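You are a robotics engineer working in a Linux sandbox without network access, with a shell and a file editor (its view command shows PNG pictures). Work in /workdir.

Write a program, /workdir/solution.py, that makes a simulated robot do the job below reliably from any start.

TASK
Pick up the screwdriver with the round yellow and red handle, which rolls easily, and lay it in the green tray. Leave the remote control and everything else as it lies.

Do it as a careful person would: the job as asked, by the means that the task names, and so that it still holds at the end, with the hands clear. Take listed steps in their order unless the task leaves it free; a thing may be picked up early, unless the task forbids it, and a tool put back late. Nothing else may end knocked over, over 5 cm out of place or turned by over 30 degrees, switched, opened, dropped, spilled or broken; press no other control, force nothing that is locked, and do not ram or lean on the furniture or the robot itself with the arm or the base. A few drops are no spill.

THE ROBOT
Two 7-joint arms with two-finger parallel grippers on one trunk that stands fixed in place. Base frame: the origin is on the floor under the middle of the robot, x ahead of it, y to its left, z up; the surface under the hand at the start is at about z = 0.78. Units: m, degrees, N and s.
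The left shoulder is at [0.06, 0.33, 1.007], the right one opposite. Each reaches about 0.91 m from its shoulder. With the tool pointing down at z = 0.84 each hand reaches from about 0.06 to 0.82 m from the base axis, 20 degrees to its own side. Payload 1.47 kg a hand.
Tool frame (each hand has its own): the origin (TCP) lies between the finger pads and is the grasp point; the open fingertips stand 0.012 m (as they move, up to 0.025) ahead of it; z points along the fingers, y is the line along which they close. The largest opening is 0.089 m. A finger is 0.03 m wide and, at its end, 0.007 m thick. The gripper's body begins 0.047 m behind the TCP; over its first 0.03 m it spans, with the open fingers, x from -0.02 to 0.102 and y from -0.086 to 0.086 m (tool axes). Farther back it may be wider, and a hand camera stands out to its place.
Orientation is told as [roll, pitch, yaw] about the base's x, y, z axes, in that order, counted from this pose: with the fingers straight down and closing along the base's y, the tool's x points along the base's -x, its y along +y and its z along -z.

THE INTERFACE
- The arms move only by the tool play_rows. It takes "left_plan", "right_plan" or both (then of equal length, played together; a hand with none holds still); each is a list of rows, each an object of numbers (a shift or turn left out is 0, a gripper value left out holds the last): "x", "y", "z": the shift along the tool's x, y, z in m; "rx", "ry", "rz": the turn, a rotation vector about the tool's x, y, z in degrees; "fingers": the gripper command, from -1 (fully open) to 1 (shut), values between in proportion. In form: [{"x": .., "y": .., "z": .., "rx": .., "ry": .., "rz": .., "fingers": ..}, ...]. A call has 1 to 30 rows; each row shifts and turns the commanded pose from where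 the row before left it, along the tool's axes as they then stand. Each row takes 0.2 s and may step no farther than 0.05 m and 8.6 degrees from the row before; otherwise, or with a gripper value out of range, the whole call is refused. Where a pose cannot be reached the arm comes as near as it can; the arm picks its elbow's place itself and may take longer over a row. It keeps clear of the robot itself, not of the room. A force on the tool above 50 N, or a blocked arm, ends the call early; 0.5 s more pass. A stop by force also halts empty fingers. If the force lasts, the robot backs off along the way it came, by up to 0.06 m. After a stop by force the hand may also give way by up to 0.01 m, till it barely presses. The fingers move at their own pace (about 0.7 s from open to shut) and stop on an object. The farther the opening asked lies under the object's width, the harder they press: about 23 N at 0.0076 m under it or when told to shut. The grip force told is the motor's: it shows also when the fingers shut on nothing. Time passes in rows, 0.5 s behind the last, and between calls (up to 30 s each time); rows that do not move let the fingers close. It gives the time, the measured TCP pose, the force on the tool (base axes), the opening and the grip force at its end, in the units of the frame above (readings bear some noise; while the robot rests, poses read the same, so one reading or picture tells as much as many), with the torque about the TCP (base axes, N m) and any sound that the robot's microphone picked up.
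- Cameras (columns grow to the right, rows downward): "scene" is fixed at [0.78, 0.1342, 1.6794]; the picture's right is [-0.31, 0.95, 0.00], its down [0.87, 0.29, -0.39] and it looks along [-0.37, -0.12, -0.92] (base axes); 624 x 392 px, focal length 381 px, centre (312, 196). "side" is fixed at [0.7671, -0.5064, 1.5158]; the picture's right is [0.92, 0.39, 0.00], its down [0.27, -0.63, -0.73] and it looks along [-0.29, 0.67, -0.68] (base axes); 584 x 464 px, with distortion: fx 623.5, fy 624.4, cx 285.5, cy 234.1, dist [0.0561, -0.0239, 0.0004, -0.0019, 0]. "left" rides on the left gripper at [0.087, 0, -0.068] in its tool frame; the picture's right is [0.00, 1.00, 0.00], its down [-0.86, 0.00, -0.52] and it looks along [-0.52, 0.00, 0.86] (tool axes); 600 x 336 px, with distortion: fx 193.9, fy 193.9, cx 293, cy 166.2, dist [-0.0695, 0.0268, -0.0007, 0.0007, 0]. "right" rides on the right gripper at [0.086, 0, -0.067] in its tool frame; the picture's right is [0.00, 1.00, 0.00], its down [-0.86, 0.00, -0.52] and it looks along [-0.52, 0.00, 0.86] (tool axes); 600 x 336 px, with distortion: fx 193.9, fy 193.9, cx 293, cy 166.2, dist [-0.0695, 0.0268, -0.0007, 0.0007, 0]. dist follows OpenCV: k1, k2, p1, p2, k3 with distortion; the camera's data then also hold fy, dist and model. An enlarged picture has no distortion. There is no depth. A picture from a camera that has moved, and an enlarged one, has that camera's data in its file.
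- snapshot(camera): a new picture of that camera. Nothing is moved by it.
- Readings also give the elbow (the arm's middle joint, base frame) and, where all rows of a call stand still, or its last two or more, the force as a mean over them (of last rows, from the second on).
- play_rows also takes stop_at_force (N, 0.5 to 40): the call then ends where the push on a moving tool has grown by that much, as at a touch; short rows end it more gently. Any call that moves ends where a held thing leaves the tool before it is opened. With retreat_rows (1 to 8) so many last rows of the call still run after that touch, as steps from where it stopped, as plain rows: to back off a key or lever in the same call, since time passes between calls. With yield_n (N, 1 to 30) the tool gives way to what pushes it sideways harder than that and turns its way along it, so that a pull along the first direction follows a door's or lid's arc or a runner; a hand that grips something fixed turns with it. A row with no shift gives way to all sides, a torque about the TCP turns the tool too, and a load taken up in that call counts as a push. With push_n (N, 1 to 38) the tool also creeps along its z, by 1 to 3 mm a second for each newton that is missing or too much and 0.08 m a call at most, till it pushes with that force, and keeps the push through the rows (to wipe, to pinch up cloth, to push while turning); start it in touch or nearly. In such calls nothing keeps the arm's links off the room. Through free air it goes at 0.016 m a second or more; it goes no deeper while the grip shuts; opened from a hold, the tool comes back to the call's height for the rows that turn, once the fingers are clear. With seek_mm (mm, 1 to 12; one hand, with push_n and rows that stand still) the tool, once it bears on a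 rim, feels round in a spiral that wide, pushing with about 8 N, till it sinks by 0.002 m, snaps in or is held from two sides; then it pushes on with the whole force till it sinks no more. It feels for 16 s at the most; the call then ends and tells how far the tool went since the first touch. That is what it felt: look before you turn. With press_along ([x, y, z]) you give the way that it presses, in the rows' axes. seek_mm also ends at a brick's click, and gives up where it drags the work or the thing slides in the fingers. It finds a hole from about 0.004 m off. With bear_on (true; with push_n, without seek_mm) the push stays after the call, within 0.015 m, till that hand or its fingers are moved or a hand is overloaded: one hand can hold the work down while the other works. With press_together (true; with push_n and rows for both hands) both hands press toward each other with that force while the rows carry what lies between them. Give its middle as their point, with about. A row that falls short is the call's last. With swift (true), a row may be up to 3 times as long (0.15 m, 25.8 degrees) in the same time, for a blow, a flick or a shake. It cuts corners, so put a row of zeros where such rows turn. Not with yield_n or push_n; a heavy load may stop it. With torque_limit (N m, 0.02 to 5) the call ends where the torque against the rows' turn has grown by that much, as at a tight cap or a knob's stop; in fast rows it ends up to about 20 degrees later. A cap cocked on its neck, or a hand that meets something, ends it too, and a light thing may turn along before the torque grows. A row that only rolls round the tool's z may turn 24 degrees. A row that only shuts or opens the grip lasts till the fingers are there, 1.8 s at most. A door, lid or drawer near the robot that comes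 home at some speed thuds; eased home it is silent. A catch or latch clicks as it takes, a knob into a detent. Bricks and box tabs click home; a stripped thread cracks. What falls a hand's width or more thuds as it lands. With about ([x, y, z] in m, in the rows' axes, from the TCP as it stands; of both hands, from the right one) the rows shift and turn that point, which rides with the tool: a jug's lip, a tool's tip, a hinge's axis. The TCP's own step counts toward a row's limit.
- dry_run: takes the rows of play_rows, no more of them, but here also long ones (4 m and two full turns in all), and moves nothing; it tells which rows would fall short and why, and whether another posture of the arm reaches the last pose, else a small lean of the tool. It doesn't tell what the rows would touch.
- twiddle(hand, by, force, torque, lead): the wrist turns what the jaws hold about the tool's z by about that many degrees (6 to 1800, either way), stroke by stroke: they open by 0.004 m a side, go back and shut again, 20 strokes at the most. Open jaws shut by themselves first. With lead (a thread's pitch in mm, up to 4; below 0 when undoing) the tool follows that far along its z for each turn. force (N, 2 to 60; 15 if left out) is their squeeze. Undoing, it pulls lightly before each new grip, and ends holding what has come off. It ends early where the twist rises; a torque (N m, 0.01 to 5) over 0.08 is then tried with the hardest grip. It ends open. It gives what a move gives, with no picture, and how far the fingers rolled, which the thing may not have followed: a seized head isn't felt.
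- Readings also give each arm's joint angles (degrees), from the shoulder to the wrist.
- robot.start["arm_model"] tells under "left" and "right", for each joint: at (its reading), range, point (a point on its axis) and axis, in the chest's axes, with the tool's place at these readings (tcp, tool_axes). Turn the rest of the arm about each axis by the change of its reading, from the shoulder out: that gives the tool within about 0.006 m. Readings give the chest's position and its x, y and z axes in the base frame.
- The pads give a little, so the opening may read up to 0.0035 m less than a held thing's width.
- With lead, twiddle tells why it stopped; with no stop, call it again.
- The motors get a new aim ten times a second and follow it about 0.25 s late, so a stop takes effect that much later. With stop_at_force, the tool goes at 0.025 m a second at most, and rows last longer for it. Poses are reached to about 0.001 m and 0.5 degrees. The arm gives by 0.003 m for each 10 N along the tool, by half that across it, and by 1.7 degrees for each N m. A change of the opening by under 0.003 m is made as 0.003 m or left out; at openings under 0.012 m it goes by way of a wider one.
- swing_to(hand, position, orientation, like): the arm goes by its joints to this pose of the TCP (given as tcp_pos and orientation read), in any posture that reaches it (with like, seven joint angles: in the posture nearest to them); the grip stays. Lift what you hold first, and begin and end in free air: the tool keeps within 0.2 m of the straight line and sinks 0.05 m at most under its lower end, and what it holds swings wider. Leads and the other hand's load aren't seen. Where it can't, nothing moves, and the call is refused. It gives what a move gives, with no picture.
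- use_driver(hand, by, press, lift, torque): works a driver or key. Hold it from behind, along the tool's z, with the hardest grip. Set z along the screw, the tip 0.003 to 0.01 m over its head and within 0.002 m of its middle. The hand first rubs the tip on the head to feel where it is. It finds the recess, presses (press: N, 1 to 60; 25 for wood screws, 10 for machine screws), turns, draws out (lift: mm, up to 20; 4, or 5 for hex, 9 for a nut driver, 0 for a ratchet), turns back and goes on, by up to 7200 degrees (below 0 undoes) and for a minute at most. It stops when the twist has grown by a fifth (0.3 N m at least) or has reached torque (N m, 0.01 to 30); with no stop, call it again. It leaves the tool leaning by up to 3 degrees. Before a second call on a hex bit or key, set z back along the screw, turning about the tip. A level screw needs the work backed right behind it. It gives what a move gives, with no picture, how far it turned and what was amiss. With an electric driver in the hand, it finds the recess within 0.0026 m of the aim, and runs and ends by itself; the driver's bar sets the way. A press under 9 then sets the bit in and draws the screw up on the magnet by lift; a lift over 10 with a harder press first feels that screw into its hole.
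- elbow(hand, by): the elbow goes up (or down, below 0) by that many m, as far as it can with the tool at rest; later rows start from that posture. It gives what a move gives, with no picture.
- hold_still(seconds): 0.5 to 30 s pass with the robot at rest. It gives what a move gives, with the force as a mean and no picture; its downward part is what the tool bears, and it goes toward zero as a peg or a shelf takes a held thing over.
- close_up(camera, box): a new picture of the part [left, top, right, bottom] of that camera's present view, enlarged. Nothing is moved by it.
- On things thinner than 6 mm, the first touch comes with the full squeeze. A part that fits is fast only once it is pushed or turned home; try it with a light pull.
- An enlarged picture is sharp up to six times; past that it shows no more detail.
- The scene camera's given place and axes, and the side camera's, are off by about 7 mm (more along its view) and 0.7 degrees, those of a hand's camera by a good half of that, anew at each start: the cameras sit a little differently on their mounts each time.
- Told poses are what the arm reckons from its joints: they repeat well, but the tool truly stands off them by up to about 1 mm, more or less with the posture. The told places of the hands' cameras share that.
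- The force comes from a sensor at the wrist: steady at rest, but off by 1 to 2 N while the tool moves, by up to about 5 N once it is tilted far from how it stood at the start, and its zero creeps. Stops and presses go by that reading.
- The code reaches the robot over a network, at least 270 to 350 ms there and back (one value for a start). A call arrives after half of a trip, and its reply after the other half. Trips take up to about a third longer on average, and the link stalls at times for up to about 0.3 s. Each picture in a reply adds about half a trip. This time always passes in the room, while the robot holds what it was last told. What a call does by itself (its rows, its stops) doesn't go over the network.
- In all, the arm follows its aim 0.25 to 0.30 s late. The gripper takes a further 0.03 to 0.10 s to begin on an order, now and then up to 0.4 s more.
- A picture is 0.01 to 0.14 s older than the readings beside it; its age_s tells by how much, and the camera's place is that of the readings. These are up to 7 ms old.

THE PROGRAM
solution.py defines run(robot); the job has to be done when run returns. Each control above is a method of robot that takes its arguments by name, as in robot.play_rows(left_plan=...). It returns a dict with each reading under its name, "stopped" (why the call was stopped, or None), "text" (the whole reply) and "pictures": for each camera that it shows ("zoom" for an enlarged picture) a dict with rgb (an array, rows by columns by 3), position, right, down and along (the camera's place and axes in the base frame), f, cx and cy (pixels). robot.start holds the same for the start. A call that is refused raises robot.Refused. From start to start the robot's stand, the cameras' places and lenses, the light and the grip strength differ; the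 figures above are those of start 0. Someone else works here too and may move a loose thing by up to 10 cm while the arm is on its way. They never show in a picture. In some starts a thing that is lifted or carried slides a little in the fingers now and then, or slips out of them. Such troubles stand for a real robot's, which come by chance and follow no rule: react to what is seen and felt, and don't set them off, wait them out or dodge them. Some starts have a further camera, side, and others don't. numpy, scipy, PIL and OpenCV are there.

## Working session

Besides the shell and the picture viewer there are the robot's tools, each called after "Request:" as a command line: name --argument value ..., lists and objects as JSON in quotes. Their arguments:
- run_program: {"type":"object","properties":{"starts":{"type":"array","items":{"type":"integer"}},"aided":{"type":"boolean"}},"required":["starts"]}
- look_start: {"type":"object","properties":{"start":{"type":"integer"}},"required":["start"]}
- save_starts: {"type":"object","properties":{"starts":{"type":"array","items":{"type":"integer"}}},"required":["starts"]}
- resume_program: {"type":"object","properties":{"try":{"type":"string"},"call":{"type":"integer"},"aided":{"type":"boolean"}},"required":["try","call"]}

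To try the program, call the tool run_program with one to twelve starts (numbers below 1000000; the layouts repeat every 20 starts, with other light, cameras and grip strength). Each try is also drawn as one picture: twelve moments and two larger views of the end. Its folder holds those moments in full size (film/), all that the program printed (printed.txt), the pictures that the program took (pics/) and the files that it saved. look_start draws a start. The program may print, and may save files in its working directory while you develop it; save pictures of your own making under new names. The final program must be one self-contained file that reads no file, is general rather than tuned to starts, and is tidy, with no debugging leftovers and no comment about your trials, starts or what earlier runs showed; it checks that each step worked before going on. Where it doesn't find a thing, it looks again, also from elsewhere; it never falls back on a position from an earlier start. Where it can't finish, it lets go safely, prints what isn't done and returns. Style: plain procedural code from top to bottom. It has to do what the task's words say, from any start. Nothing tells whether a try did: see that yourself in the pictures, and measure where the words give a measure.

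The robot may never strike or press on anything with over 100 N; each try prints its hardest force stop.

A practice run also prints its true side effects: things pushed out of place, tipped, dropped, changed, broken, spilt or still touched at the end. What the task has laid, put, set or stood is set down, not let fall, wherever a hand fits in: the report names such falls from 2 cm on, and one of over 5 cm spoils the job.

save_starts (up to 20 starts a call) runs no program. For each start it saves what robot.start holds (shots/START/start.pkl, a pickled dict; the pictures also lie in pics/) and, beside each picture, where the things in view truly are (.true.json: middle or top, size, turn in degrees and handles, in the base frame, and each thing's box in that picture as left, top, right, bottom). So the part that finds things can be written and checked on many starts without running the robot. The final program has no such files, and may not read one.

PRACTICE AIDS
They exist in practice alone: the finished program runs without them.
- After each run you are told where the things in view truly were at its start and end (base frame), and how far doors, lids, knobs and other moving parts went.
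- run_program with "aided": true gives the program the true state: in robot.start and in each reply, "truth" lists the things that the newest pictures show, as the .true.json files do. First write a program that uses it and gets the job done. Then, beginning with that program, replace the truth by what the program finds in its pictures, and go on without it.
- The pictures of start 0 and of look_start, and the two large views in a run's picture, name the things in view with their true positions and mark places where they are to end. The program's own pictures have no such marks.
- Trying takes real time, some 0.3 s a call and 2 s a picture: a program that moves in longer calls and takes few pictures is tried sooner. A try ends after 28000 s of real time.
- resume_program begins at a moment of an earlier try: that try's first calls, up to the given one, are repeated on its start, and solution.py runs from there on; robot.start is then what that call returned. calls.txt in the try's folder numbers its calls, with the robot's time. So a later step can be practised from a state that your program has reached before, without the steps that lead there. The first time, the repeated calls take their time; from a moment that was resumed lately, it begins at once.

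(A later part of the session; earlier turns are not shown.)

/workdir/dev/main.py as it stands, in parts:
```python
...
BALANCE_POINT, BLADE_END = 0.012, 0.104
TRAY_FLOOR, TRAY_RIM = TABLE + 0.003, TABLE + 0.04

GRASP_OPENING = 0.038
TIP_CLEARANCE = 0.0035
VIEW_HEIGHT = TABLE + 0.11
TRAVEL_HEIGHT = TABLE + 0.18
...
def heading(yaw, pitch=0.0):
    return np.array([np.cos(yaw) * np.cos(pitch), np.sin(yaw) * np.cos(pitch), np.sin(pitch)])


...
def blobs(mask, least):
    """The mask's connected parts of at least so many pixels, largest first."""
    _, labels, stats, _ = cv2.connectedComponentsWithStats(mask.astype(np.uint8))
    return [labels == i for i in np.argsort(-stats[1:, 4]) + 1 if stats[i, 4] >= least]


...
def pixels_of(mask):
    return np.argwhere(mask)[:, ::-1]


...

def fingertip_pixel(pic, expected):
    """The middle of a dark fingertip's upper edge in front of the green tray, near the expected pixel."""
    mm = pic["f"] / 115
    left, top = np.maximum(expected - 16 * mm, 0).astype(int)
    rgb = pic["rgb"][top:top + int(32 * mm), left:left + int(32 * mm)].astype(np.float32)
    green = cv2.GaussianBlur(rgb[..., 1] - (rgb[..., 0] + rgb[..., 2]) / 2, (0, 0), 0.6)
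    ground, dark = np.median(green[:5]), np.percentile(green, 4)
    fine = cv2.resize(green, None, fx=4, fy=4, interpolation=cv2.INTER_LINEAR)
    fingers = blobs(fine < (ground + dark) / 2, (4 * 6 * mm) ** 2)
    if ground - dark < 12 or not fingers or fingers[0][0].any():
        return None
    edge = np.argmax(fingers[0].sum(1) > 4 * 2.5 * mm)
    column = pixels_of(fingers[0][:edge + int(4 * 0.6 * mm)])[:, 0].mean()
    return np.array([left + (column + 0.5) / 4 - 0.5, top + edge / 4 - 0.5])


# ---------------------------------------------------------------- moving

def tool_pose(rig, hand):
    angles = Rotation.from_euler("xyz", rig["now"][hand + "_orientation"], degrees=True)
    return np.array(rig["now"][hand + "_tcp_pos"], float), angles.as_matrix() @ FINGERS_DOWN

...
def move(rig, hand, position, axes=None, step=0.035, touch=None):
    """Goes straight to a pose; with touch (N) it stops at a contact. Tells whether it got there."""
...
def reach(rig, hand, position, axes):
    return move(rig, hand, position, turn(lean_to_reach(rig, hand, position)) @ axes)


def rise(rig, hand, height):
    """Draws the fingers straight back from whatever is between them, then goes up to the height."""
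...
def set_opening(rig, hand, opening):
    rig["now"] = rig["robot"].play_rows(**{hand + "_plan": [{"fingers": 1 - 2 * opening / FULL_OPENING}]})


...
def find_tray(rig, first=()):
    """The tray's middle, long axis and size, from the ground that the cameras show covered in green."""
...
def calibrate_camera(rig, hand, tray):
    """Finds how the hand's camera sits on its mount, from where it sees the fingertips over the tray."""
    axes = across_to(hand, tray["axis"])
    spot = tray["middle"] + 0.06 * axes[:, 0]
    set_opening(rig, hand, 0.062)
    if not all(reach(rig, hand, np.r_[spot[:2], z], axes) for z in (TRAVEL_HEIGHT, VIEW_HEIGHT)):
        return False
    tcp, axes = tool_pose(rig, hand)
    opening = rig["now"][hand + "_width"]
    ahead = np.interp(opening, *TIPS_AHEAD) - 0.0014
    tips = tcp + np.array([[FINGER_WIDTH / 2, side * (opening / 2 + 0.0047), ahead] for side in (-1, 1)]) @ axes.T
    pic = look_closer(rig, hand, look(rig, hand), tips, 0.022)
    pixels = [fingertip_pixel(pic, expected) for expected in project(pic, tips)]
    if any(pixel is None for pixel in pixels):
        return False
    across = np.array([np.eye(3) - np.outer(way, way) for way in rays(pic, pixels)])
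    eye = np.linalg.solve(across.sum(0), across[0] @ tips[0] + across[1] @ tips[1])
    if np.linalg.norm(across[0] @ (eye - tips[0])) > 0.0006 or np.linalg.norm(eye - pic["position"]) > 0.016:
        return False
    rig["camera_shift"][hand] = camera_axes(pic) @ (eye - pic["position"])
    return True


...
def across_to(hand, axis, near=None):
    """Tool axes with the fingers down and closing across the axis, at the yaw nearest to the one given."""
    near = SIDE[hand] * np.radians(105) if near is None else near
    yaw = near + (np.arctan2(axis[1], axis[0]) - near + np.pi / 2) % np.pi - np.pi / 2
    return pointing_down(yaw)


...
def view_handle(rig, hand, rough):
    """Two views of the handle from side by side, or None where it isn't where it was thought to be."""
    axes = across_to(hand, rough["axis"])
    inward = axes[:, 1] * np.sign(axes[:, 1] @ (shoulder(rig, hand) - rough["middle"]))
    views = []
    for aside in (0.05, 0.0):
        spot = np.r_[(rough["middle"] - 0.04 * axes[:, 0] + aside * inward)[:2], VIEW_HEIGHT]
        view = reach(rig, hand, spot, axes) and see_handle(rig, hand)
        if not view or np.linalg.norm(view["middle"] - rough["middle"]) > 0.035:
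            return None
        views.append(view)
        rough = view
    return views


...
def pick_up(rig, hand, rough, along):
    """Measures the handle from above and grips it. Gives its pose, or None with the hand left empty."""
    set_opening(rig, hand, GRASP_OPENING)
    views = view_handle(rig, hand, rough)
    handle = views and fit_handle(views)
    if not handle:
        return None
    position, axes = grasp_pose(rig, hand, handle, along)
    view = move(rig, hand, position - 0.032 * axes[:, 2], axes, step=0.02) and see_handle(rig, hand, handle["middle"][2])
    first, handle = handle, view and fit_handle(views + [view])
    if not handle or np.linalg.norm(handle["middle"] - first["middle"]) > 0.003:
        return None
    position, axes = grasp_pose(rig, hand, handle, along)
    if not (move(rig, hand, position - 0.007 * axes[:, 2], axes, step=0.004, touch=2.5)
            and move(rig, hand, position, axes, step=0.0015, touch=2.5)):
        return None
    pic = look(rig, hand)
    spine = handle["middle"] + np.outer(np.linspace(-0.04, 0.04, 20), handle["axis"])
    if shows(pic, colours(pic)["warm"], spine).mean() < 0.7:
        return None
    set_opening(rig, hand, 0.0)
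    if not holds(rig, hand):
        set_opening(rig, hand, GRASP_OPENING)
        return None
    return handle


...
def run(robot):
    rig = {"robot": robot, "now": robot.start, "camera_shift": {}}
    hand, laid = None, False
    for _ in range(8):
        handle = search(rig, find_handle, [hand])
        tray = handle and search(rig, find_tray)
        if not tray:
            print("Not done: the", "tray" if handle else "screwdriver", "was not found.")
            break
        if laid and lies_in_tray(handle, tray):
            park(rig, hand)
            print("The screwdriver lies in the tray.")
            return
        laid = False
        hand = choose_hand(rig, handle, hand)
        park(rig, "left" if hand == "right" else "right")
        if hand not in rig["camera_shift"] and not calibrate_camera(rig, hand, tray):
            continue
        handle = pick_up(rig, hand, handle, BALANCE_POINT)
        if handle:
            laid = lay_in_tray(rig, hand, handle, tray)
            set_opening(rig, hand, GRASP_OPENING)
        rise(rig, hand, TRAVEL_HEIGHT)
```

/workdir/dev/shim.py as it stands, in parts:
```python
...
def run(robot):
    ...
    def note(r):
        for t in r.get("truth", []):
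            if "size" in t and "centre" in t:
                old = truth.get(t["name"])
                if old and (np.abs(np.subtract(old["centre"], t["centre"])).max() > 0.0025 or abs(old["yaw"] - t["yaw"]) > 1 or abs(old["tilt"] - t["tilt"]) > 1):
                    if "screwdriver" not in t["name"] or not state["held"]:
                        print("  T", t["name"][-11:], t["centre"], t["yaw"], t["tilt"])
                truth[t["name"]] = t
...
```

```bash
cd /workdir; python3 - <<'E'
s=open('dev/main.py').read()
a=s.index('def fingertip_pixel'); b=s.index('# ---------------------------------------------------------------- moving')
s=s[:a]+'''def fingertip_pixel(pic, expected):
    """The middle of a dark fingertip's upper edge in front of the green tray, near the expected pixel."""
    mm = pic["f"] / 115
    rgb = cv2.GaussianBlur(pic["rgb"].astype(np.float32), (0, 0), 0.6)
    green = rgb[..., 1] - (rgb[..., 0] + rgb[..., 2]) / 2
    tip = expected
    for half, level in ((16 * mm, 0.25), (4 * mm, 0.5)):
        left, top = np.maximum(tip - half, 0).astype(int)
        patch = green[top:int(tip[1] + half), left:int(tip[0] + half)]
        ground, dark = np.median(patch[:5]), np.percentile(patch, 4)
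        fine = cv2.resize(patch, None, fx=4, fy=4, interpolation=cv2.INTER_LINEAR)
        fingers = [blob for blob in blobs(fine < dark + level * (ground - dark), (4 * 3 * mm) ** 2) if not blob[0].any()]
        if ground - dark < 12 or not fingers:
            return None
        edge = np.argmax(fingers[0].sum(1) > 4 * 2.5 * mm)
        column = pixels_of(fingers[0][:edge + int(4 * 0.6 * mm)])[:, 0].mean()
        tip = np.array([left + (column + 0.5) / 4 - 0.5, top + edge / 4 - 0.5])
    return tip


'''+s[b:]
s=s.replace('''    axes = across_to(hand, tray["axis"])
    spot = tray["middle"] + 0.06 * axes[:, 0]
    set_opening(rig, hand, 0.062)
    if not all(reach(rig, hand, np.r_[spot[:2], z], axes) for z in (TRAVEL_HEIGHT, VIEW_HEIGHT)):
        return False
''','''    set_opening(rig, hand, 0.062)
    axes = across_to(hand, tray["axis"])
    tray = reach(rig, hand, np.r_[tray["middle"][:2], TRAVEL_HEIGHT], axes) and find_tray(rig, [hand])
    if not tray or not reach(rig, hand, np.r_[(tray["middle"] + 0.03 * axes[:, 0])[:2], TRAY_RIM + 0.04], axes):
        return False
''')
s=s.replace('''        if hand not in rig["camera_shift"] and not calibrate_camera(rig, hand, tray):
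            continue
        handle = pick_up(rig, hand, handle, BALANCE_POINT)
''','''        ready = hand in rig["camera_shift"] or calibrate_camera(rig, hand, tray)
        rise(rig, hand, VIEW_HEIGHT + 0.02)
        handle = ready and pick_up(rig, hand, handle, BALANCE_POINT)
''')
s=s.replace('for aside in (0.05, 0.0):','for aside in ASIDES:').replace('GRASP_OPENING = 0.038','ASIDES = (0.04, -0.04)\nGRASP_OPENING = 0.038')
s=s.replace('''            and move(rig, hand, position, axes, step=0.0015, touch=2.5)):''','''            and move(rig, hand, position - 0.002 * axes[:, 2], axes, step=0.0015, touch=2.5)
            and move(rig, hand, position, axes, step=0.001, touch=2.5)):''')
open('dev/main.py','w').write(s)
sh=open('dev/shim.py').read()
sh=sh.replace('if "size" in t and "centre" in t:','if "size" in t and "centre" in t and "cell" not in t["name"]:')
open('dev/shim.py','w').write(sh)
E
cat > dev/exp.py <<'E'

ASIDES = (0.06, 0.03, 0.0, -0.03, -0.06)
_cal = calibrate_camera
def calibrate_camera(rig, hand, tray):
    ok = _cal(rig, hand, tray)
    G["rig"], G["hand"] = rig, hand
    for w in (0.04, 0.02, 0.066):
        set_opening(rig, hand, w)
        rig["robot"].close_up(camera=hand, box=[200, 140, 390, 246])
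    return ok
G = {}
_run0 = run
def run(robot):
    _run0(robot)
    rig, hand = G["rig"], G["hand"]
    t = [t for t in robot.start["truth"] if "screwdriver" in t["name"]][0]
    p = np.array(t["centre"]) + [-0.018, -0.077, 0]
    axes = across_to(hand, heading(np.radians(-75)))
    set_opening(rig, hand, 0.011)
    reach(rig, hand, np.r_[p[:2], 0.89], axes)
    move(rig, hand, np.r_[p[:2], 0.812], axes, step=0.01)
    move(rig, hand, np.r_[p[:2], 0.80], axes, step=0.001, touch=2)
    r = robot.hold_still(seconds=0.5)
    print("TOUCH", r[hand + "_tcp_pos"], r[hand + "_force"], r[hand + "_orientation"])
    move(rig, hand, np.r_[p[:2], 0.87], axes, step=0.02)
E
cat dev/main.py dev/exp.py dev/shim.py > solution.py; python3 dev/t6.py | grep runs
```

```text
runs/004_start4 0.0619 [array([108.63, 163.75]), array([452.42, 162.  ])] 567.7
runs/004_start5 0.062 [array([111.35, 159.5 ]), array([497.61, 158.5 ])] 567.7
runs/004_start6 0.0619 [array([152.71, 158.75]), array([486.09, 157.5 ])] 564.8
runs/004_start7 0.062 [array([144.12, 192.5 ]), array([495.44, 194.5 ])] 567.7
runs/004_start8 0.0619 [array([ 93.47, 178.25]), array([450.29, 176.  ])] 564.8
runs/004_start9 0.0621 [array([153.78, 161.5 ]), array([482.81, 162.  ])] 559.2
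```

Request:
run_program --starts '[10,11,12,13,14,15,16,23]' --aided true

```text
start 10: the program ran to its end; ended at 81 s after 61 calls; force stops 0; side effects: none; picture: runs/005_start10/film.png
truly, at the start (base frame, m): yellow and red screwdriver middle [0.688, 0.007, 0.808], turned -75.0 degrees; ready tray top [0.42, -0.05, 0.783], turned 0.0 degrees; remote control middle [0.708, -0.004, 0.788], turned -83.0 degrees; cell tester middle [0.605, 0.265, 0.794], turned -90.0 degrees; cell tester slider middle [0.623, 0.293, 0.807], slid to -0.0 (shut 0.0, open 0.004); heating plate dial middle [0.586, 0.373, 0.811], turned to 0.0 degrees (shut 0.0, open 270.0); phone battery middle [0.646, 0.126, 0.786], turned -125.0 degrees; triple-a cell middle [0.678, 0.265, 0.789], turned -90.0 degrees; white corner bracket middle [0.595, 0.063, 0.781], turned -90.0 degrees; ready tray middle [0.42, -0.05, 0.8], turned 0.0 degrees; steel shield plate middle [0.667, 0.156, 0.78], turned -90.0 degrees; opened phone middle [0.657, 0.119, 0.786], turned -125.0 degrees; triple-a cell middle [0.695, 0.265, 0.789], turned -90.0 degrees; cell dish middle [0.695, 0.265, 0.787], turned -90.0 degrees; triple-a cell middle [0.712, 0.265, 0.789], turned -90.0 degrees; spare phone battery middle [0.6, -0.244, 0.782], turned -88.0 degrees
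truly, at the end (base frame, m): yellow and red screwdriver middle [0.406, -0.056, 0.794], turned -90.0 degrees; ready tray top [0.42, -0.05, 0.783], turned 0.0 degrees; remote control middle [0.708, -0.004, 0.788], turned -83.0 degrees; remote number three key middle [0.66, -0.026, 0.797], slid to -0.0 (shut 0.0, open 0.001); remote text key middle [0.673, -0.024, 0.797], slid to -0.0 (shut 0.0, open 0.001); remote number six key middle [0.649, -0.027, 0.797], slid to -0.0 (shut 0.0, open 0.001); remote channel down key middle [0.685, -0.023, 0.797], slid to -0.0 (shut 0.0, open 0.001); remote number nine key middle [0.638, -0.028, 0.797], slid to -0.0 (shut 0.0, open 0.001); remote channel up key middle [0.699, -0.021, 0.797], slid to -0.0 (shut 0.0, open 0.001); remote last key middle [0.627, -0.03, 0.797], slid to -0.0 (shut 0.0, open 0.001); remote number two key middle [0.659, -0.01, 0.797], slid to -0.0 (shut 0.0, open 0.001); remote mute key middle [0.671, -0.009, 0.797], slid to -0.0 (shut 0.0, open 0.001); remote number five key middle [0.647, -0.011, 0.797], slid to -0.0 (shut 0.0, open 0.001); remote info key middle [0.684, -0.007, 0.797], slid to -0.0 (shut 0.0, open 0.001); remote exit key middle [0.715, -0.022, 0.797], slid to -0.0 (shut 0.0, open 0.001); remote number eight key middle [0.636, -0.012, 0.797], slid to -0.0 (shut 0.0, open 0.001)
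truly, parts that move: cell tester slider slides from 0 (shut) to 4 (open) mm: -0 at the start, -0 to -0 on the way, -0 at the end; heating plate dial turns from 0 (shut) to 270 (open) degrees: 0 at the start, 0 to 0 on the way, 0 at the end; charger start key slides from 0 (shut) to 2 (open) mm: -0 at the start, -0 to -0 on the way, -0 at the end; remote last key slides from 0 (shut) to 1 (open) mm: -0 at the start, -0 to -0 on the way, -0 at the end; remote number zero key slides from 0 (shut) to 1 (open) mm: -0 at the start, -0 to -0 on the way, -0 at the end; remote number nine key slides from 0 (shut) to 1 (open) mm: -0 at the start, -0 to -0 on the way, -0 at the end; remote number eight key slides from 0 (shut) to 1 (open) mm: -0 at the start, -0 to -0 on the way, -0 at the end; remote list key slides from 0 (shut) to 1 (open) mm: -0 at the start, -0 to -0 on the way, -0 at the end
find_tray [ 0.406 -0.054] 0.26 0.20
find_tray [ 0.418 -0.054] 0.25 0.20
calibrate_camera right [ 0.9 -2.3 -1.5]
fit_handle [ 0.6957 -0.0206  0.8085] pitch -0.3 err [0.1 0.7 0.4] w 0.43
fit_handle [ 0.6956 -0.0206  0.8085] pitch -0.3 err [0.1 0.7 0.4] w 0.44
pick_up True z 0.8267 w 0.0207
find_tray [ 0.418 -0.058] 0.25 0.20
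lay_in_tray True [0.4061, -0.0717, 0.8166] w 0.0207
find_tray [ 0.408 -0.054] 0.26 0.20
The screwdriver lies in the tray.
TOUCH [0.6702, -0.0696, 0.8052] [0.0, -0.3, 0.1] [0.0, 0.1, -75.1]

start 11: the program ran to its end; ended at 81 s after 62 calls; force stops 0; side effects: none; picture: runs/005_start11/film.png
truly, at the start (base frame, m): yellow and red screwdriver middle [0.638, 0.007, 0.808], turned -75.0 degrees; ready tray top [0.37, -0.05, 0.783], turned 0.0 degrees; remote control middle [0.658, -0.004, 0.788], turned -83.0 degrees; cell tester middle [0.555, 0.265, 0.794], turned -90.0 degrees; mobile phone middle [0.547, -0.126, 0.784], turned 2.0 degrees; ready tray middle [0.37, -0.05, 0.8], turned 0.0 degrees; white corner bracket middle [0.545, 0.064, 0.781], turned -90.0 degrees; spare phone battery middle [0.55, -0.244, 0.782], turned -88.0 degrees; cell tester slider middle [0.573, 0.293, 0.807], slid to -0.0 (shut 0.0, open 0.004); phone battery middle [0.596, 0.126, 0.786], turned -125.0 degrees; opened phone middle [0.607, 0.119, 0.786], turned -125.0 degrees; steel shield plate middle [0.617, 0.156, 0.78], turned -90.0 degrees; charger start key middle [0.523, -0.363, 0.797], slid to -0.0 (shut 0.0, open 0.002); glue spreader middle [0.618, -0.161, 0.786], turned -88.0 degrees; heating plate dial middle [0.536, 0.373, 0.811], turned to 0.0 degrees (shut 0.0, open 270.0); remote list key middle [0.573, 0.002, 0.797], slid to -0.0 (shut 0.0, open 0.001)
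truly, at the end (base frame, m): yellow and red screwdriver middle [0.38, -0.065, 0.794], turned -90.0 degrees; ready tray top [0.37, -0.05, 0.783], turned 0.0 degrees; remote control middle [0.658, -0.004, 0.788], turned -83.0 degrees; remote number three key middle [0.61, -0.026, 0.797], slid to -0.0 (shut 0.0, open 0.001); remote text key middle [0.623, -0.024, 0.797], slid to -0.0 (shut 0.0, open 0.001); remote number six key middle [0.599, -0.027, 0.797], slid to -0.0 (shut 0.0, open 0.001); remote channel down key middle [0.635, -0.023, 0.797], slid to -0.0 (shut 0.0, open 0.001); remote number nine key middle [0.588, -0.028, 0.797], slid to -0.0 (shut 0.0, open 0.001); remote channel up key middle [0.649, -0.021, 0.797], slid to -0.0 (shut 0.0, open 0.001); remote last key middle [0.577, -0.03, 0.797], slid to -0.0 (shut 0.0, open 0.001); remote number two key middle [0.609, -0.01, 0.797], slid to -0.0 (shut 0.0, open 0.001); remote mute key middle [0.621, -0.009, 0.797], slid to -0.0 (shut 0.0, open 0.001); remote number five key middle [0.597, -0.011, 0.797], slid to -0.0 (shut 0.0, open 0.001); remote info key middle [0.634, -0.007, 0.797], slid to -0.0 (shut 0.0, open 0.001); remote exit key middle [0.665, -0.022, 0.797], slid to -0.0 (shut 0.0, open 0.001); remote number eight key middle [0.586, -0.012, 0.797], slid to -0.0 (shut 0.0, open 0.001)
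truly, parts that move: cell tester slider slides from 0 (shut) to 4 (open) mm: -0 at the start, -0 to -0 on the way, -0 at the end; charger start key slides from 0 (shut) to 2 (open) mm: -0 at the start, -0 to -0 on the way, -0 at the end; heating plate dial turns from 0 (shut) to 270 (open) degrees: 0 at the start, 0 to 0 on the way, 0 at the end; remote list key slides from 0 (shut) to 1 (open) mm: -0 at the start, -0 to -0 on the way, -0 at the end; remote last key slides from 0 (shut) to 1 (open) mm: -0 at the start, -0 to -0 on the way, -0 at the end; remote number nine key slides from 0 (shut) to 1 (open) mm: -0 at the start, -0 to -0 on the way, -0 at the end; remote number zero key slides from 0 (shut) to 1 (open) mm: -0 at the start, -0 to -0 on the way, -0 at the end; remote number six key slides from 0 (shut) to 1 (open) mm: -0 at the start, -0 to -0 on the way, -0 at the end
find_tray [ 0.38  -0.062] 0.26 0.20
find_tray [ 0.37 -0.06] 0.24 0.20
calibrate_camera right [-0.8 -5.  -3.6]
fit_handle [ 0.6447 -0.0198  0.808 ] pitch 0.1 err [-0.9  1.5 -0. ] w 0.41
fit_handle [ 0.6447 -0.0198  0.8079] pitch 0.1 err [-0.9  1.5 -0.1] w 0.43
pick_up True z 0.8261 w 0.0209
find_tray [ 0.374 -0.05 ] 0.25 0.20
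lay_in_tray True [0.38, -0.0801, 0.8126] w 0.0209
find_tray [ 0.37  -0.054] 0.27 0.22
The screwdriver lies in the tray.
TOUCH [0.6198, -0.0703, 0.8053] [0.2, 0.2, 0.4] [0.1, 0.0, -74.9]

start 12: the program ran to its end; ended at 75 s after 63 calls; force stops 0; side effects: none; picture: runs/005_start12/film.png
truly, at the start (base frame, m): yellow and red screwdriver middle [0.688, 0.007, 0.808], turned -75.0 degrees; ready tray top [0.42, -0.05, 0.783], turned 0.0 degrees; remote control middle [0.708, -0.004, 0.788], turned -83.0 degrees; ready tray middle [0.42, -0.05, 0.8], turned 0.0 degrees; cell tester middle [0.605, 0.265, 0.794], turned -90.0 degrees; cell tester slider middle [0.623, 0.293, 0.807], slid to -0.0 (shut 0.0, open 0.004); spare phone battery middle [0.6, -0.244, 0.782], turned -88.0 degrees; mobile phone middle [0.597, -0.126, 0.784], turned 2.0 degrees; white corner bracket middle [0.595, 0.063, 0.781], turned -90.0 degrees; heating plate dial middle [0.586, 0.373, 0.811], turned to 0.0 degrees (shut 0.0, open 270.0); charger start key middle [0.573, -0.363, 0.797], slid to -0.0 (shut 0.0, open 0.002); phone battery middle [0.646, 0.126, 0.786], turned -125.0 degrees; opened phone middle [0.657, 0.119, 0.786], turned -125.0 degrees; steel shield plate middle [0.667, 0.156, 0.78], turned -90.0 degrees; battery charger middle [0.635, -0.335, 0.799], turned -90.0 degrees; remote list key middle [0.623, 0.002, 0.797], slid to -0.0 (shut 0.0, open 0.001)
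truly, at the end (base frame, m): yellow and red screwdriver middle [0.413, -0.05, 0.794], turned -90.0 degrees; ready tray top [0.42, -0.05, 0.783], turned 0.0 degrees; remote control middle [0.708, -0.004, 0.788], turned -83.0 degrees; remote number three key middle [0.66, -0.026, 0.797], slid to -0.0 (shut 0.0, open 0.001); remote text key middle [0.673, -0.024, 0.797], slid to -0.0 (shut 0.0, open 0.001); remote number six key middle [0.649, -0.027, 0.797], slid to -0.0 (shut 0.0, open 0.001); remote channel down key middle [0.685, -0.023, 0.797], slid to -0.0 (shut 0.0, open 0.001); remote number nine key middle [0.638, -0.028, 0.797], slid to -0.0 (shut 0.0, open 0.001); remote channel up key middle [0.699, -0.021, 0.797], slid to -0.0 (shut 0.0, open 0.001); remote last key middle [0.627, -0.03, 0.797], slid to -0.0 (shut 0.0, open 0.001); remote number two key middle [0.659, -0.01, 0.797], slid to -0.0 (shut 0.0, open 0.001); remote mute key middle [0.671, -0.009, 0.797], slid to -0.0 (shut 0.0, open 0.001); remote number five key middle [0.647, -0.011, 0.797], slid to -0.0 (shut 0.0, open 0.001); remote info key middle [0.684, -0.007, 0.797], slid to -0.0 (shut 0.0, open 0.001); remote exit key middle [0.715, -0.022, 0.797], slid to -0.0 (shut 0.0, open 0.001); remote number eight key middle [0.636, -0.012, 0.797], slid to -0.0 (shut 0.0, open 0.001)
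truly, parts that move: cell tester slider slides from 0 (shut) to 4 (open) mm: -0 at the start, -0 to -0 on the way, -0 at the end; heating plate dial turns from 0 (shut) to 270 (open) degrees: 0 at the start, 0 to 0 on the way, 0 at the end; charger start key slides from 0 (shut) to 2 (open) mm: -0 at the start, -0 to -0 on the way, -0 at the end; remote list key slides from 0 (shut) to 1 (open) mm: -0 at the start, -0 to -0 on the way, -0 at the end; remote last key slides from 0 (shut) to 1 (open) mm: -0 at the start, -0 to -0 on the way, -0 at the end; remote number zero key slides from 0 (shut) to 1 (open) mm: -0 at the start, -0 to -0 on the way, -0 at the end; remote number nine key slides from 0 (shut) to 1 (open) mm: -0 at the start, -0 to -0 on the way, -0 at the end; remote number eight key slides from 0 (shut) to 1 (open) mm: -0 at the start, -0 to -0 on the way, -0 at the end
find_tray [ 0.412 -0.05 ] 0.26 0.20
find_tray [ 0.416 -0.052] 0.25 0.19
calibrate_camera right [ 3.1  2.2 -3.9]
fit_handle [ 0.6963 -0.0217  0.8072] pitch -0.7 err [ 0.8 -0.4 -1.1] w 0.30
fit_handle [ 0.6964 -0.0217  0.8072] pitch -0.8 err [ 0.8 -0.4 -1.2] w 0.36
pick_up True z 0.8266 w 0.0208
find_tray [ 0.418 -0.05 ] 0.26 0.20
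lay_in_tray True [0.4128, -0.0681, 0.8153] w 0.0208
find_tray [ 0.416 -0.048] 0.26 0.20
The screwdriver lies in the tray.
TOUCH [0.6706, -0.0693, 0.8053] [-0.1, -0.3, 0.3] [-0.2, 0.1, -75.0]

start 13: the program ran to its end; ended at 82 s after 63 calls; force stops 0; side effects: none; picture: runs/005_start13/film.png
truly, at the start (base frame, m): yellow and red screwdriver middle [0.638, 0.007, 0.808], turned -75.0 degrees; ready tray top [0.37, -0.05, 0.783], turned 0.0 degrees; remote control middle [0.658, -0.004, 0.788], turned -83.0 degrees; cell tester middle [0.555, 0.265, 0.794], turned -90.0 degrees; cell tester slider middle [0.573, 0.293, 0.807], slid to -0.0 (shut 0.0, open 0.004); white corner bracket middle [0.545, 0.064, 0.781], turned -90.0 degrees; phone battery middle [0.596, 0.126, 0.786], turned -125.0 degrees; spare phone battery middle [0.55, -0.244, 0.782], turned -88.0 degrees; opened phone middle [0.607, 0.119, 0.786], turned -125.0 degrees; steel shield plate middle [0.617, 0.156, 0.78], turned -90.0 degrees; heating plate dial middle [0.536, 0.373, 0.811], turned to 0.0 degrees (shut 0.0, open 270.0); ready tray middle [0.37, -0.05, 0.8], turned 0.0 degrees; charger start key middle [0.523, -0.363, 0.797], slid to -0.0 (shut 0.0, open 0.002); mobile phone middle [0.547, -0.126, 0.784], turned 2.0 degrees; remote list key middle [0.573, 0.002, 0.797], slid to -0.0 (shut 0.0, open 0.001); triple-a cell middle [0.628, 0.265, 0.789], turned -90.0 degrees
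truly, at the end (base frame, m): yellow and red screwdriver middle [0.367, -0.047, 0.794], turned -90.0 degrees; ready tray top [0.37, -0.05, 0.783], turned 0.0 degrees; remote control middle [0.658, -0.004, 0.788], turned -83.0 degrees; remote number three key middle [0.61, -0.026, 0.797], slid to -0.0 (shut 0.0, open 0.001); remote text key middle [0.623, -0.024, 0.797], slid to -0.0 (shut 0.0, open 0.001); remote number six key middle [0.599, -0.027, 0.797], slid to -0.0 (shut 0.0, open 0.001); remote channel down key middle [0.635, -0.023, 0.797], slid to -0.0 (shut 0.0, open 0.001); remote number nine key middle [0.588, -0.028, 0.797], slid to -0.0 (shut 0.0, open 0.001); remote channel up key middle [0.649, -0.021, 0.797], slid to -0.0 (shut 0.0, open 0.001); remote last key middle [0.577, -0.03, 0.797], slid to -0.0 (shut 0.0, open 0.001); remote number two key middle [0.609, -0.01, 0.797], slid to -0.0 (shut 0.0, open 0.001); remote mute key middle [0.621, -0.009, 0.797], slid to -0.0 (shut 0.0, open 0.001); remote number five key middle [0.597, -0.011, 0.797], slid to -0.0 (shut 0.0, open 0.001); remote info key middle [0.634, -0.007, 0.797], slid to -0.0 (shut 0.0, open 0.001); remote exit key middle [0.665, -0.022, 0.797], slid to -0.0 (shut 0.0, open 0.001); remote number eight key middle [0.586, -0.012, 0.797], slid to -0.0 (shut 0.0, open 0.001)
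truly, parts that move: cell tester slider slides from 0 (shut) to 4 (open) mm: -0 at the start, -0 to -0 on the way, -0 at the end; heating plate dial turns from 0 (shut) to 270 (open) degrees: 0 at the start, 0 to 0 on the way, 0 at the end; charger start key slides from 0 (shut) to 2 (open) mm: -0 at the start, -0 to -0 on the way, -0 at the end; remote list key slides from 0 (shut) to 1 (open) mm: -0 at the start, -0 to -0 on the way, -0 at the end; remote last key slides from 0 (shut) to 1 (open) mm: -0 at the start, -0 to -0 on the way, -0 at the end; remote number nine key slides from 0 (shut) to 1 (open) mm: -0 at the start, -0 to -0 on the way, -0 at the end; remote number zero key slides from 0 (shut) to 1 (open) mm: -0 at the start, -0 to -0 on the way, -0 at the end; remote number eight key slides from 0 (shut) to 1 (open) mm: -0 at the start, -0 to -0 on the way, -0 at the end
find_tray [ 0.366 -0.046] 0.26 0.20
find_tray [ 0.374 -0.046] 0.25 0.20
calibrate_camera right [-1.9  4.2 -0.4]
fit_handle [ 0.6462 -0.0212  0.8086] pitch -0.0 err [0.7 0.2 0.6] w 0.34
fit_handle [ 0.6461 -0.0212  0.8086] pitch -0.0 err [0.6 0.1 0.6] w 0.58
pick_up True z 0.8276 w 0.0208
find_tray [ 0.37  -0.046] 0.26 0.20
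lay_in_tray True [0.3671, -0.0646, 0.8174] w 0.0208
find_tray [ 0.364 -0.046] 0.26 0.20
The screwdriver lies in the tray.
TOUCH [0.6209, -0.0698, 0.8052] [-0.2, 0.2, -0.3] [0.2, 0.1, -74.8]

start 14: the program ran to its end; ended at 81 s after 62 calls; force stops 0; side effects: none; picture: runs/005_start14/film.png
truly, at the start (base frame, m): yellow and red screwdriver middle [0.688, 0.007, 0.808], turned -75.0 degrees; ready tray top [0.42, -0.05, 0.783], turned 0.0 degrees; remote control middle [0.708, -0.004, 0.788], turned -83.0 degrees; ready tray middle [0.42, -0.05, 0.8], turned 0.0 degrees; spare phone battery middle [0.6, -0.244, 0.782], turned -88.0 degrees; mobile phone middle [0.597, -0.126, 0.784], turned 2.0 degrees; charger start key middle [0.573, -0.363, 0.797], slid to -0.0 (shut 0.0, open 0.002); battery charger middle [0.635, -0.335, 0.799], turned -90.0 degrees; glue spreader middle [0.668, -0.161, 0.786], turned -88.0 degrees; remote last key middle [0.627, -0.03, 0.797], slid to -0.0 (shut 0.0, open 0.001); remote number zero key middle [0.625, -0.014, 0.797], slid to -0.0 (shut 0.0, open 0.001); remote number nine key middle [0.638, -0.028, 0.797], slid to -0.0 (shut 0.0, open 0.001); remote number eight key middle [0.636, -0.012, 0.797], slid to -0.0 (shut 0.0, open 0.001); remote list key middle [0.623, 0.002, 0.797], slid to -0.0 (shut 0.0, open 0.001); remote number six key middle [0.649, -0.027, 0.797], slid to -0.0 (shut 0.0, open 0.001); remote number seven key middle [0.634, 0.003, 0.797], slid to -0.0 (shut 0.0, open 0.001)
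truly, at the end (base frame, m): yellow and red screwdriver middle [0.424, -0.046, 0.794], turned -90.0 degrees; ready tray top [0.42, -0.05, 0.783], turned 0.0 degrees; remote control middle [0.708, -0.004, 0.788], turned -83.0 degrees; remote number three key middle [0.66, -0.026, 0.797], slid to -0.0 (shut 0.0, open 0.001); remote text key middle [0.673, -0.024, 0.797], slid to -0.0 (shut 0.0, open 0.001); remote number six key middle [0.649, -0.027, 0.797], slid to -0.0 (shut 0.0, open 0.001); remote channel down key middle [0.685, -0.023, 0.797], slid to -0.0 (shut 0.0, open 0.001); remote number nine key middle [0.638, -0.028, 0.797], slid to -0.0 (shut 0.0, open 0.001); remote channel up key middle [0.699, -0.021, 0.797], slid to -0.0 (shut 0.0, open 0.001); remote last key middle [0.627, -0.03, 0.797], slid to -0.0 (shut 0.0, open 0.001); remote number two key middle [0.659, -0.01, 0.797], slid to -0.0 (shut 0.0, open 0.001); remote mute key middle [0.671, -0.009, 0.797], slid to -0.0 (shut 0.0, open 0.001); remote number five key middle [0.647, -0.011, 0.797], slid to -0.0 (shut 0.0, open 0.001); remote info key middle [0.684, -0.007, 0.797], slid to -0.0 (shut 0.0, open 0.001); remote exit key middle [0.715, -0.022, 0.797], slid to -0.0 (shut 0.0, open 0.001); remote number eight key middle [0.636, -0.012, 0.797], slid to -0.0 (shut 0.0, open 0.001)
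truly, parts that move: charger start key slides from 0 (shut) to 2 (open) mm: -0 at the start, -0 to -0 on the way, -0 at the end; remote last key slides from 0 (shut) to 1 (open) mm: -0 at the start, -0 to -0 on the way, -0 at the end; remote number zero key slides from 0 (shut) to 1 (open) mm: -0 at the start, -0 to -0 on the way, -0 at the end; remote number nine key slides from 0 (shut) to 1 (open) mm: -0 at the start, -0 to -0 on the way, -0 at the end; remote number eight key slides from 0 (shut) to 1 (open) mm: -0 at the start, -0 to -0 on the way, -0 at the end; remote list key slides from 0 (shut) to 1 (open) mm: -0 at the start, -0 to -0 on the way, -0 at the end; remote number six key slides from 0 (shut) to 1 (open) mm: -0 at the start, -0 to -0 on the way, -0 at the end; remote number seven key slides from 0 (shut) to 1 (open) mm: -0 at the start, -0 to -0 on the way, -0 at the end
find_tray [ 0.424 -0.046] 0.26 0.20
find_tray [ 0.42  -0.048] 0.25 0.19
calibrate_camera right [ 0.7  2.1 -4.6]
fit_handle [ 0.6954 -0.0219  0.8066] pitch -0.3 err [-0.3 -0.7 -1.5] w 0.28
fit_handle [ 0.6954 -0.0219  0.8065] pitch -0.2 err [-0.3 -0.7 -1.6] w 0.29
pick_up True z 0.824 w 0.0208
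find_tray [ 0.422 -0.04 ] 0.26 0.20
lay_in_tray True [0.4244, -0.0633, 0.8115] w 0.0208
find_tray [ 0.42  -0.046] 0.26 0.21
The screwdriver lies in the tray.
TOUCH [0.67, -0.0697, 0.8049] [0.3, 0.1, -0.2] [0.0, 0.1, -74.9]

start 15: the program ran to its end; ended at 82 s after 63 calls; force stops 0; side effects: none; picture: runs/005_start15/film.png
truly, at the start (base frame, m): yellow and red screwdriver middle [0.638, 0.007, 0.808], turned -75.0 degrees; ready tray top [0.37, -0.05, 0.783], turned 0.0 degrees; remote control middle [0.658, -0.004, 0.788], turned -83.0 degrees; spare phone battery middle [0.55, -0.244, 0.782], turned -88.0 degrees; mobile phone middle [0.547, -0.126, 0.784], turned 2.0 degrees; ready tray middle [0.37, -0.05, 0.8], turned 0.0 degrees; charger start key middle [0.523, -0.363, 0.797], slid to -0.0 (shut 0.0, open 0.002); glue spreader middle [0.618, -0.161, 0.786], turned -88.0 degrees; battery charger middle [0.585, -0.335, 0.799], turned -90.0 degrees; remote last key middle [0.577, -0.03, 0.797], slid to -0.0 (shut 0.0, open 0.001); remote number nine key middle [0.588, -0.028, 0.797], slid to -0.0 (shut 0.0, open 0.001); remote number zero key middle [0.575, -0.014, 0.797], slid to -0.0 (shut 0.0, open 0.001); remote number six key middle [0.599, -0.027, 0.797], slid to -0.0 (shut 0.0, open 0.001); remote number eight key middle [0.586, -0.012, 0.797], slid to -0.0 (shut 0.0, open 0.001); remote list key middle [0.573, 0.002, 0.797], slid to -0.0 (shut 0.0, open 0.001); remote number three key middle [0.61, -0.026, 0.797], slid to -0.0 (shut 0.0, open 0.001)
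truly, at the end (base frame, m): yellow and red screwdriver middle [0.375, -0.05, 0.794], turned -89.0 degrees; ready tray top [0.37, -0.05, 0.783], turned 0.0 degrees; remote control middle [0.658, -0.004, 0.788], turned -83.0 degrees; remote number three key middle [0.61, -0.026, 0.797], slid to -0.0 (shut 0.0, open 0.001); remote text key middle [0.623, -0.024, 0.797], slid to -0.0 (shut 0.0, open 0.001); remote number six key middle [0.599, -0.027, 0.797], slid to -0.0 (shut 0.0, open 0.001); remote channel down key middle [0.635, -0.023, 0.797], slid to -0.0 (shut 0.0, open 0.001); remote number nine key middle [0.588, -0.028, 0.797], slid to -0.0 (shut 0.0, open 0.001); remote channel up key middle [0.649, -0.021, 0.797], slid to -0.0 (shut 0.0, open 0.001); remote last key middle [0.577, -0.03, 0.797], slid to -0.0 (shut 0.0, open 0.001); remote number two key middle [0.609, -0.01, 0.797], slid to -0.0 (shut 0.0, open 0.001); remote mute key middle [0.621, -0.009, 0.797], slid to -0.0 (shut 0.0, open 0.001); remote number five key middle [0.597, -0.011, 0.797], slid to -0.0 (shut 0.0, open 0.001); remote info key middle [0.634, -0.007, 0.797], slid to -0.0 (shut 0.0, open 0.001); remote exit key middle [0.665, -0.022, 0.797], slid to -0.0 (shut 0.0, open 0.001); remote number eight key middle [0.586, -0.012, 0.797], slid to -0.0 (shut 0.0, open 0.001)
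truly, parts that move: charger start key slides from 0 (shut) to 2 (open) mm: -0 at the start, -0 to -0 on the way, -0 at the end; remote last key slides from 0 (shut) to 1 (open) mm: -0 at the start, -0 to -0 on the way, -0 at the end; remote number nine key slides from 0 (shut) to 1 (open) mm: -0 at the start, -0 to -0 on the way, -0 at the end; remote number zero key slides from 0 (shut) to 1 (open) mm: -0 at the start, -0 to -0 on the way, -0 at the end; remote number six key slides from 0 (shut) to 1 (open) mm: -0 at the start, -0 to -0 on the way, -0 at the end; remote number eight key slides from 0 (shut) to 1 (open) mm: -0 at the start, -0 to -0 on the way, -0 at the end; remote list key slides from 0 (shut) to 1 (open) mm: -0 at the start, -0 to -0 on the way, -0 at the end; remote number three key slides from 0 (shut) to 1 (open) mm: -0 at the start, -0 to -0 on the way, -0 at the end
find_tray [ 0.376 -0.05 ] 0.26 0.20
find_tray [ 0.37  -0.052] 0.25 0.20
calibrate_camera right [ 2.  -1.  -3.8]
fit_handle [ 0.6455 -0.0207  0.8075] pitch -0.5 err [-0.1  0.6 -0.8] w 0.38
fit_handle [ 0.6455 -0.0207  0.8075] pitch -0.5 err [-0.1  0.6 -0.8] w 0.37
pick_up True z 0.826 w 0.0208
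find_tray [ 0.372 -0.05 ] 0.26 0.21
lay_in_tray True [0.3761, -0.0671, 0.8131] w 0.0208
find_tray [ 0.376 -0.05 ] 0.26 0.20
The screwdriver lies in the tray.
TOUCH [0.6201, -0.0689, 0.8051] [0.2, -0.1, 0.2] [0.4, -0.3, -74.9]

start 16: the program ran to its end; ended at 81 s after 62 calls; force stops 0; side effects: none; picture: runs/005_start16/film.png
truly, at the start (base frame, m): yellow and red screwdriver middle [0.688, 0.007, 0.808], turned -75.0 degrees; ready tray top [0.42, -0.05, 0.783], turned 0.0 degrees; remote control middle [0.708, -0.004, 0.788], turned -83.0 degrees; ready tray middle [0.42, -0.05, 0.8], turned 0.0 degrees; spare phone battery middle [0.6, -0.244, 0.782], turned -88.0 degrees; charger start key middle [0.573, -0.363, 0.797], slid to -0.0 (shut 0.0, open 0.002); mobile phone middle [0.597, -0.126, 0.784], turned 2.0 degrees; battery charger middle [0.635, -0.335, 0.799], turned -90.0 degrees; cell tester middle [0.605, 0.265, 0.794], turned -90.0 degrees; cell tester slider middle [0.623, 0.293, 0.807], slid to -0.0 (shut 0.0, open 0.004); heating plate dial middle [0.586, 0.373, 0.811], turned to 0.0 degrees (shut 0.0, open 270.0); glue spreader middle [0.668, -0.161, 0.786], turned -88.0 degrees; white corner bracket middle [0.595, 0.063, 0.781], turned -90.0 degrees; remote last key middle [0.627, -0.03, 0.797], slid to -0.0 (shut 0.0, open 0.001); phone battery middle [0.646, 0.126, 0.786], turned -125.0 degrees; remote number zero key middle [0.625, -0.014, 0.797], slid to -0.0 (shut 0.0, open 0.001)
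truly, at the end (base frame, m): yellow and red screwdriver middle [0.412, -0.058, 0.794], turned -90.0 degrees; ready tray top [0.42, -0.05, 0.783], turned 0.0 degrees; remote control middle [0.708, -0.004, 0.788], turned -83.0 degrees; remote number three key middle [0.66, -0.026, 0.797], slid to -0.0 (shut 0.0, open 0.001); remote text key middle [0.673, -0.024, 0.797], slid to -0.0 (shut 0.0, open 0.001); remote number six key middle [0.649, -0.027, 0.797], slid to -0.0 (shut 0.0, open 0.001); remote channel down key middle [0.685, -0.023, 0.797], slid to -0.0 (shut 0.0, open 0.001); remote number nine key middle [0.638, -0.028, 0.797], slid to -0.0 (shut 0.0, open 0.001); remote channel up key middle [0.699, -0.021, 0.797], slid to -0.0 (shut 0.0, open 0.001); remote last key middle [0.627, -0.03, 0.797], slid to -0.0 (shut 0.0, open 0.001); remote number two key middle [0.659, -0.01, 0.797], slid to -0.0 (shut 0.0, open 0.001); remote mute key middle [0.671, -0.009, 0.797], slid to -0.0 (shut 0.0, open 0.001); remote number five key middle [0.647, -0.011, 0.797], slid to -0.0 (shut 0.0, open 0.001); remote info key middle [0.684, -0.007, 0.797], slid to -0.0 (shut 0.0, open 0.001); remote exit key middle [0.715, -0.022, 0.797], slid to -0.0 (shut 0.0, open 0.001); remote number eight key middle [0.636, -0.012, 0.797], slid to -0.0 (shut 0.0, open 0.001)
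truly, parts that move: charger start key slides from 0 (shut) to 2 (open) mm: -0 at the start, -0 to -0 on the way, -0 at the end; cell tester slider slides from 0 (shut) to 4 (open) mm: -0 at the start, -0 to -0 on the way, -0 at the end; heating plate dial turns from 0 (shut) to 270 (open) degrees: 0 at the start, 0 to 0 on the way, 0 at the end; remote last key slides from 0 (shut) to 1 (open) mm: -0 at the start, -0 to -0 on the way, -0 at the end; remote number zero key slides from 0 (shut) to 1 (open) mm: -0 at the start, -0 to -0 on the way, -0 at the end; remote number nine key slides from 0 (shut) to 1 (open) mm: -0 at the start, -0 to -0 on the way, -0 at the end; remote list key slides from 0 (shut) to 1 (open) mm: -0 at the start, -0 to -0 on the way, -0 at the end; remote number eight key slides from 0 (shut) to 1 (open) mm: -0 at the start, -0 to -0 on the way, -0 at the end
find_tray [ 0.412 -0.058] 0.26 0.20
find_tray [ 0.424 -0.056] 0.24 0.19
calibrate_camera right [-2.1  1.4 -1.6]
fit_handle [ 0.6968 -0.0207  0.8087] pitch -0.2 err [1.2 0.6 0.6] w 0.38
fit_handle [ 0.6967 -0.0207  0.8087] pitch -0.1 err [1.1 0.6 0.6] w 0.56
pick_up True z 0.8275 w 0.0208
find_tray [ 0.424 -0.056] 0.25 0.21
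lay_in_tray True [0.4123, -0.0748, 0.8142] w 0.0208
find_tray [ 0.412 -0.052] 0.27 0.20
The screwdriver lies in the tray.
TOUCH [0.6698, -0.0702, 0.8052] [0.0, 0.0, 0.0] [0.1, 0.0, -74.9]

start 23: the program ran to its end; ended at 80 s after 62 calls; force stops 0; side effects: none; picture: runs/005_start23/film.png
truly, at the start (base frame, m): yellow and red screwdriver middle [0.688, 0.057, 0.808], turned -75.0 degrees; ready tray top [0.42, 0.0, 0.783], turned 0.0 degrees; remote control middle [0.708, 0.046, 0.788], turned -83.0 degrees; ready tray middle [0.42, 0.0, 0.8], turned 0.0 degrees; mobile phone middle [0.597, -0.076, 0.784], turned 2.0 degrees; spare phone battery middle [0.6, -0.194, 0.782], turned -88.0 degrees; remote last key middle [0.627, 0.02, 0.797], slid to -0.0 (shut 0.0, open 0.001); glue spreader middle [0.668, -0.111, 0.786], turned -88.0 degrees; charger start key middle [0.573, -0.313, 0.797], slid to -0.0 (shut 0.0, open 0.002); remote number zero key middle [0.625, 0.036, 0.797], slid to -0.0 (shut 0.0, open 0.001); remote number nine key middle [0.638, 0.022, 0.797], slid to -0.0 (shut 0.0, open 0.001); remote number eight key middle [0.636, 0.038, 0.797], slid to -0.0 (shut 0.0, open 0.001); remote list key middle [0.623, 0.052, 0.797], slid to -0.0 (shut 0.0, open 0.001); remote number six key middle [0.649, 0.023, 0.797], slid to -0.0 (shut 0.0, open 0.001); battery charger middle [0.635, -0.285, 0.799], turned -90.0 degrees; remote number seven key middle [0.634, 0.053, 0.797], slid to -0.0 (shut 0.0, open 0.001)
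truly, at the end (base frame, m): yellow and red screwdriver middle [0.408, 0.014, 0.794], turned -90.0 degrees; ready tray top [0.42, 0.0, 0.783], turned 0.0 degrees; remote control middle [0.708, 0.046, 0.788], turned -83.0 degrees; remote number three key middle [0.66, 0.024, 0.797], slid to -0.0 (shut 0.0, open 0.001); remote text key middle [0.673, 0.026, 0.797], slid to -0.0 (shut 0.0, open 0.001); remote number six key middle [0.649, 0.023, 0.797], slid to -0.0 (shut 0.0, open 0.001); remote channel down key middle [0.685, 0.027, 0.797], slid to -0.0 (shut 0.0, open 0.001); remote number nine key middle [0.638, 0.022, 0.797], slid to -0.0 (shut 0.0, open 0.001); remote channel up key middle [0.699, 0.029, 0.797], slid to -0.0 (shut 0.0, open 0.001); remote last key middle [0.627, 0.02, 0.797], slid to -0.0 (shut 0.0, open 0.001); remote number two key middle [0.659, 0.04, 0.797], slid to -0.0 (shut 0.0, open 0.001); remote mute key middle [0.671, 0.041, 0.797], slid to -0.0 (shut 0.0, open 0.001); remote number five key middle [0.647, 0.039, 0.797], slid to -0.0 (shut 0.0, open 0.001); remote info key middle [0.684, 0.043, 0.797], slid to -0.0 (shut 0.0, open 0.001); remote exit key middle [0.715, 0.028, 0.797], slid to -0.0 (shut 0.0, open 0.001); remote number eight key middle [0.636, 0.038, 0.797], slid to -0.0 (shut 0.0, open 0.001)
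truly, parts that move: remote last key slides from 0 (shut) to 1 (open) mm: -0 at the start, -0 to -0 on the way, -0 at the end; charger start key slides from 0 (shut) to 2 (open) mm: -0 at the start, -0 to -0 on the way, -0 at the end; remote number zero key slides from 0 (shut) to 1 (open) mm: -0 at the start, -0 to -0 on the way, -0 at the end; remote number nine key slides from 0 (shut) to 1 (open) mm: -0 at the start, -0 to -0 on the way, -0 at the end; remote number eight key slides from 0 (shut) to 1 (open) mm: -0 at the start, -0 to -0 on the way, -0 at the end; remote list key slides from 0 (shut) to 1 (open) mm: -0 at the start, -0 to -0 on the way, -0 at the end; remote number six key slides from 0 (shut) to 1 (open) mm: -0 at the start, -0 to -0 on the way, -0 at the end; remote number seven key slides from 0 (shut) to 1 (open) mm: -0 at the start, -0 to -0 on the way, -0 at the end
find_tray [0.408 0.014] 0.26 0.20
find_tray [0.416 0.004] 0.23 0.19
calibrate_camera left [-3.2  3.3 -5.3]
fit_handle [0.6956 0.0281 0.8075] pitch -0.9 err [ 0.1 -0.6 -1. ] w 0.40
fit_handle [0.6956 0.0281 0.8075] pitch -1.0 err [ 0.1 -0.5 -1. ] w 0.40
pick_up True z 0.8255 w 0.0208
find_tray [0.414 0.006] 0.28 0.21
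lay_in_tray True [0.4085, -0.004, 0.813] w 0.0208
find_tray [0.408 0.014] 0.26 0.20
The screwdriver lies in the tray.
TOUCH [0.6704, -0.0199, 0.8048] [0.0, 0.1, 0.2] [-0.2, 0.0, 105.1]
```

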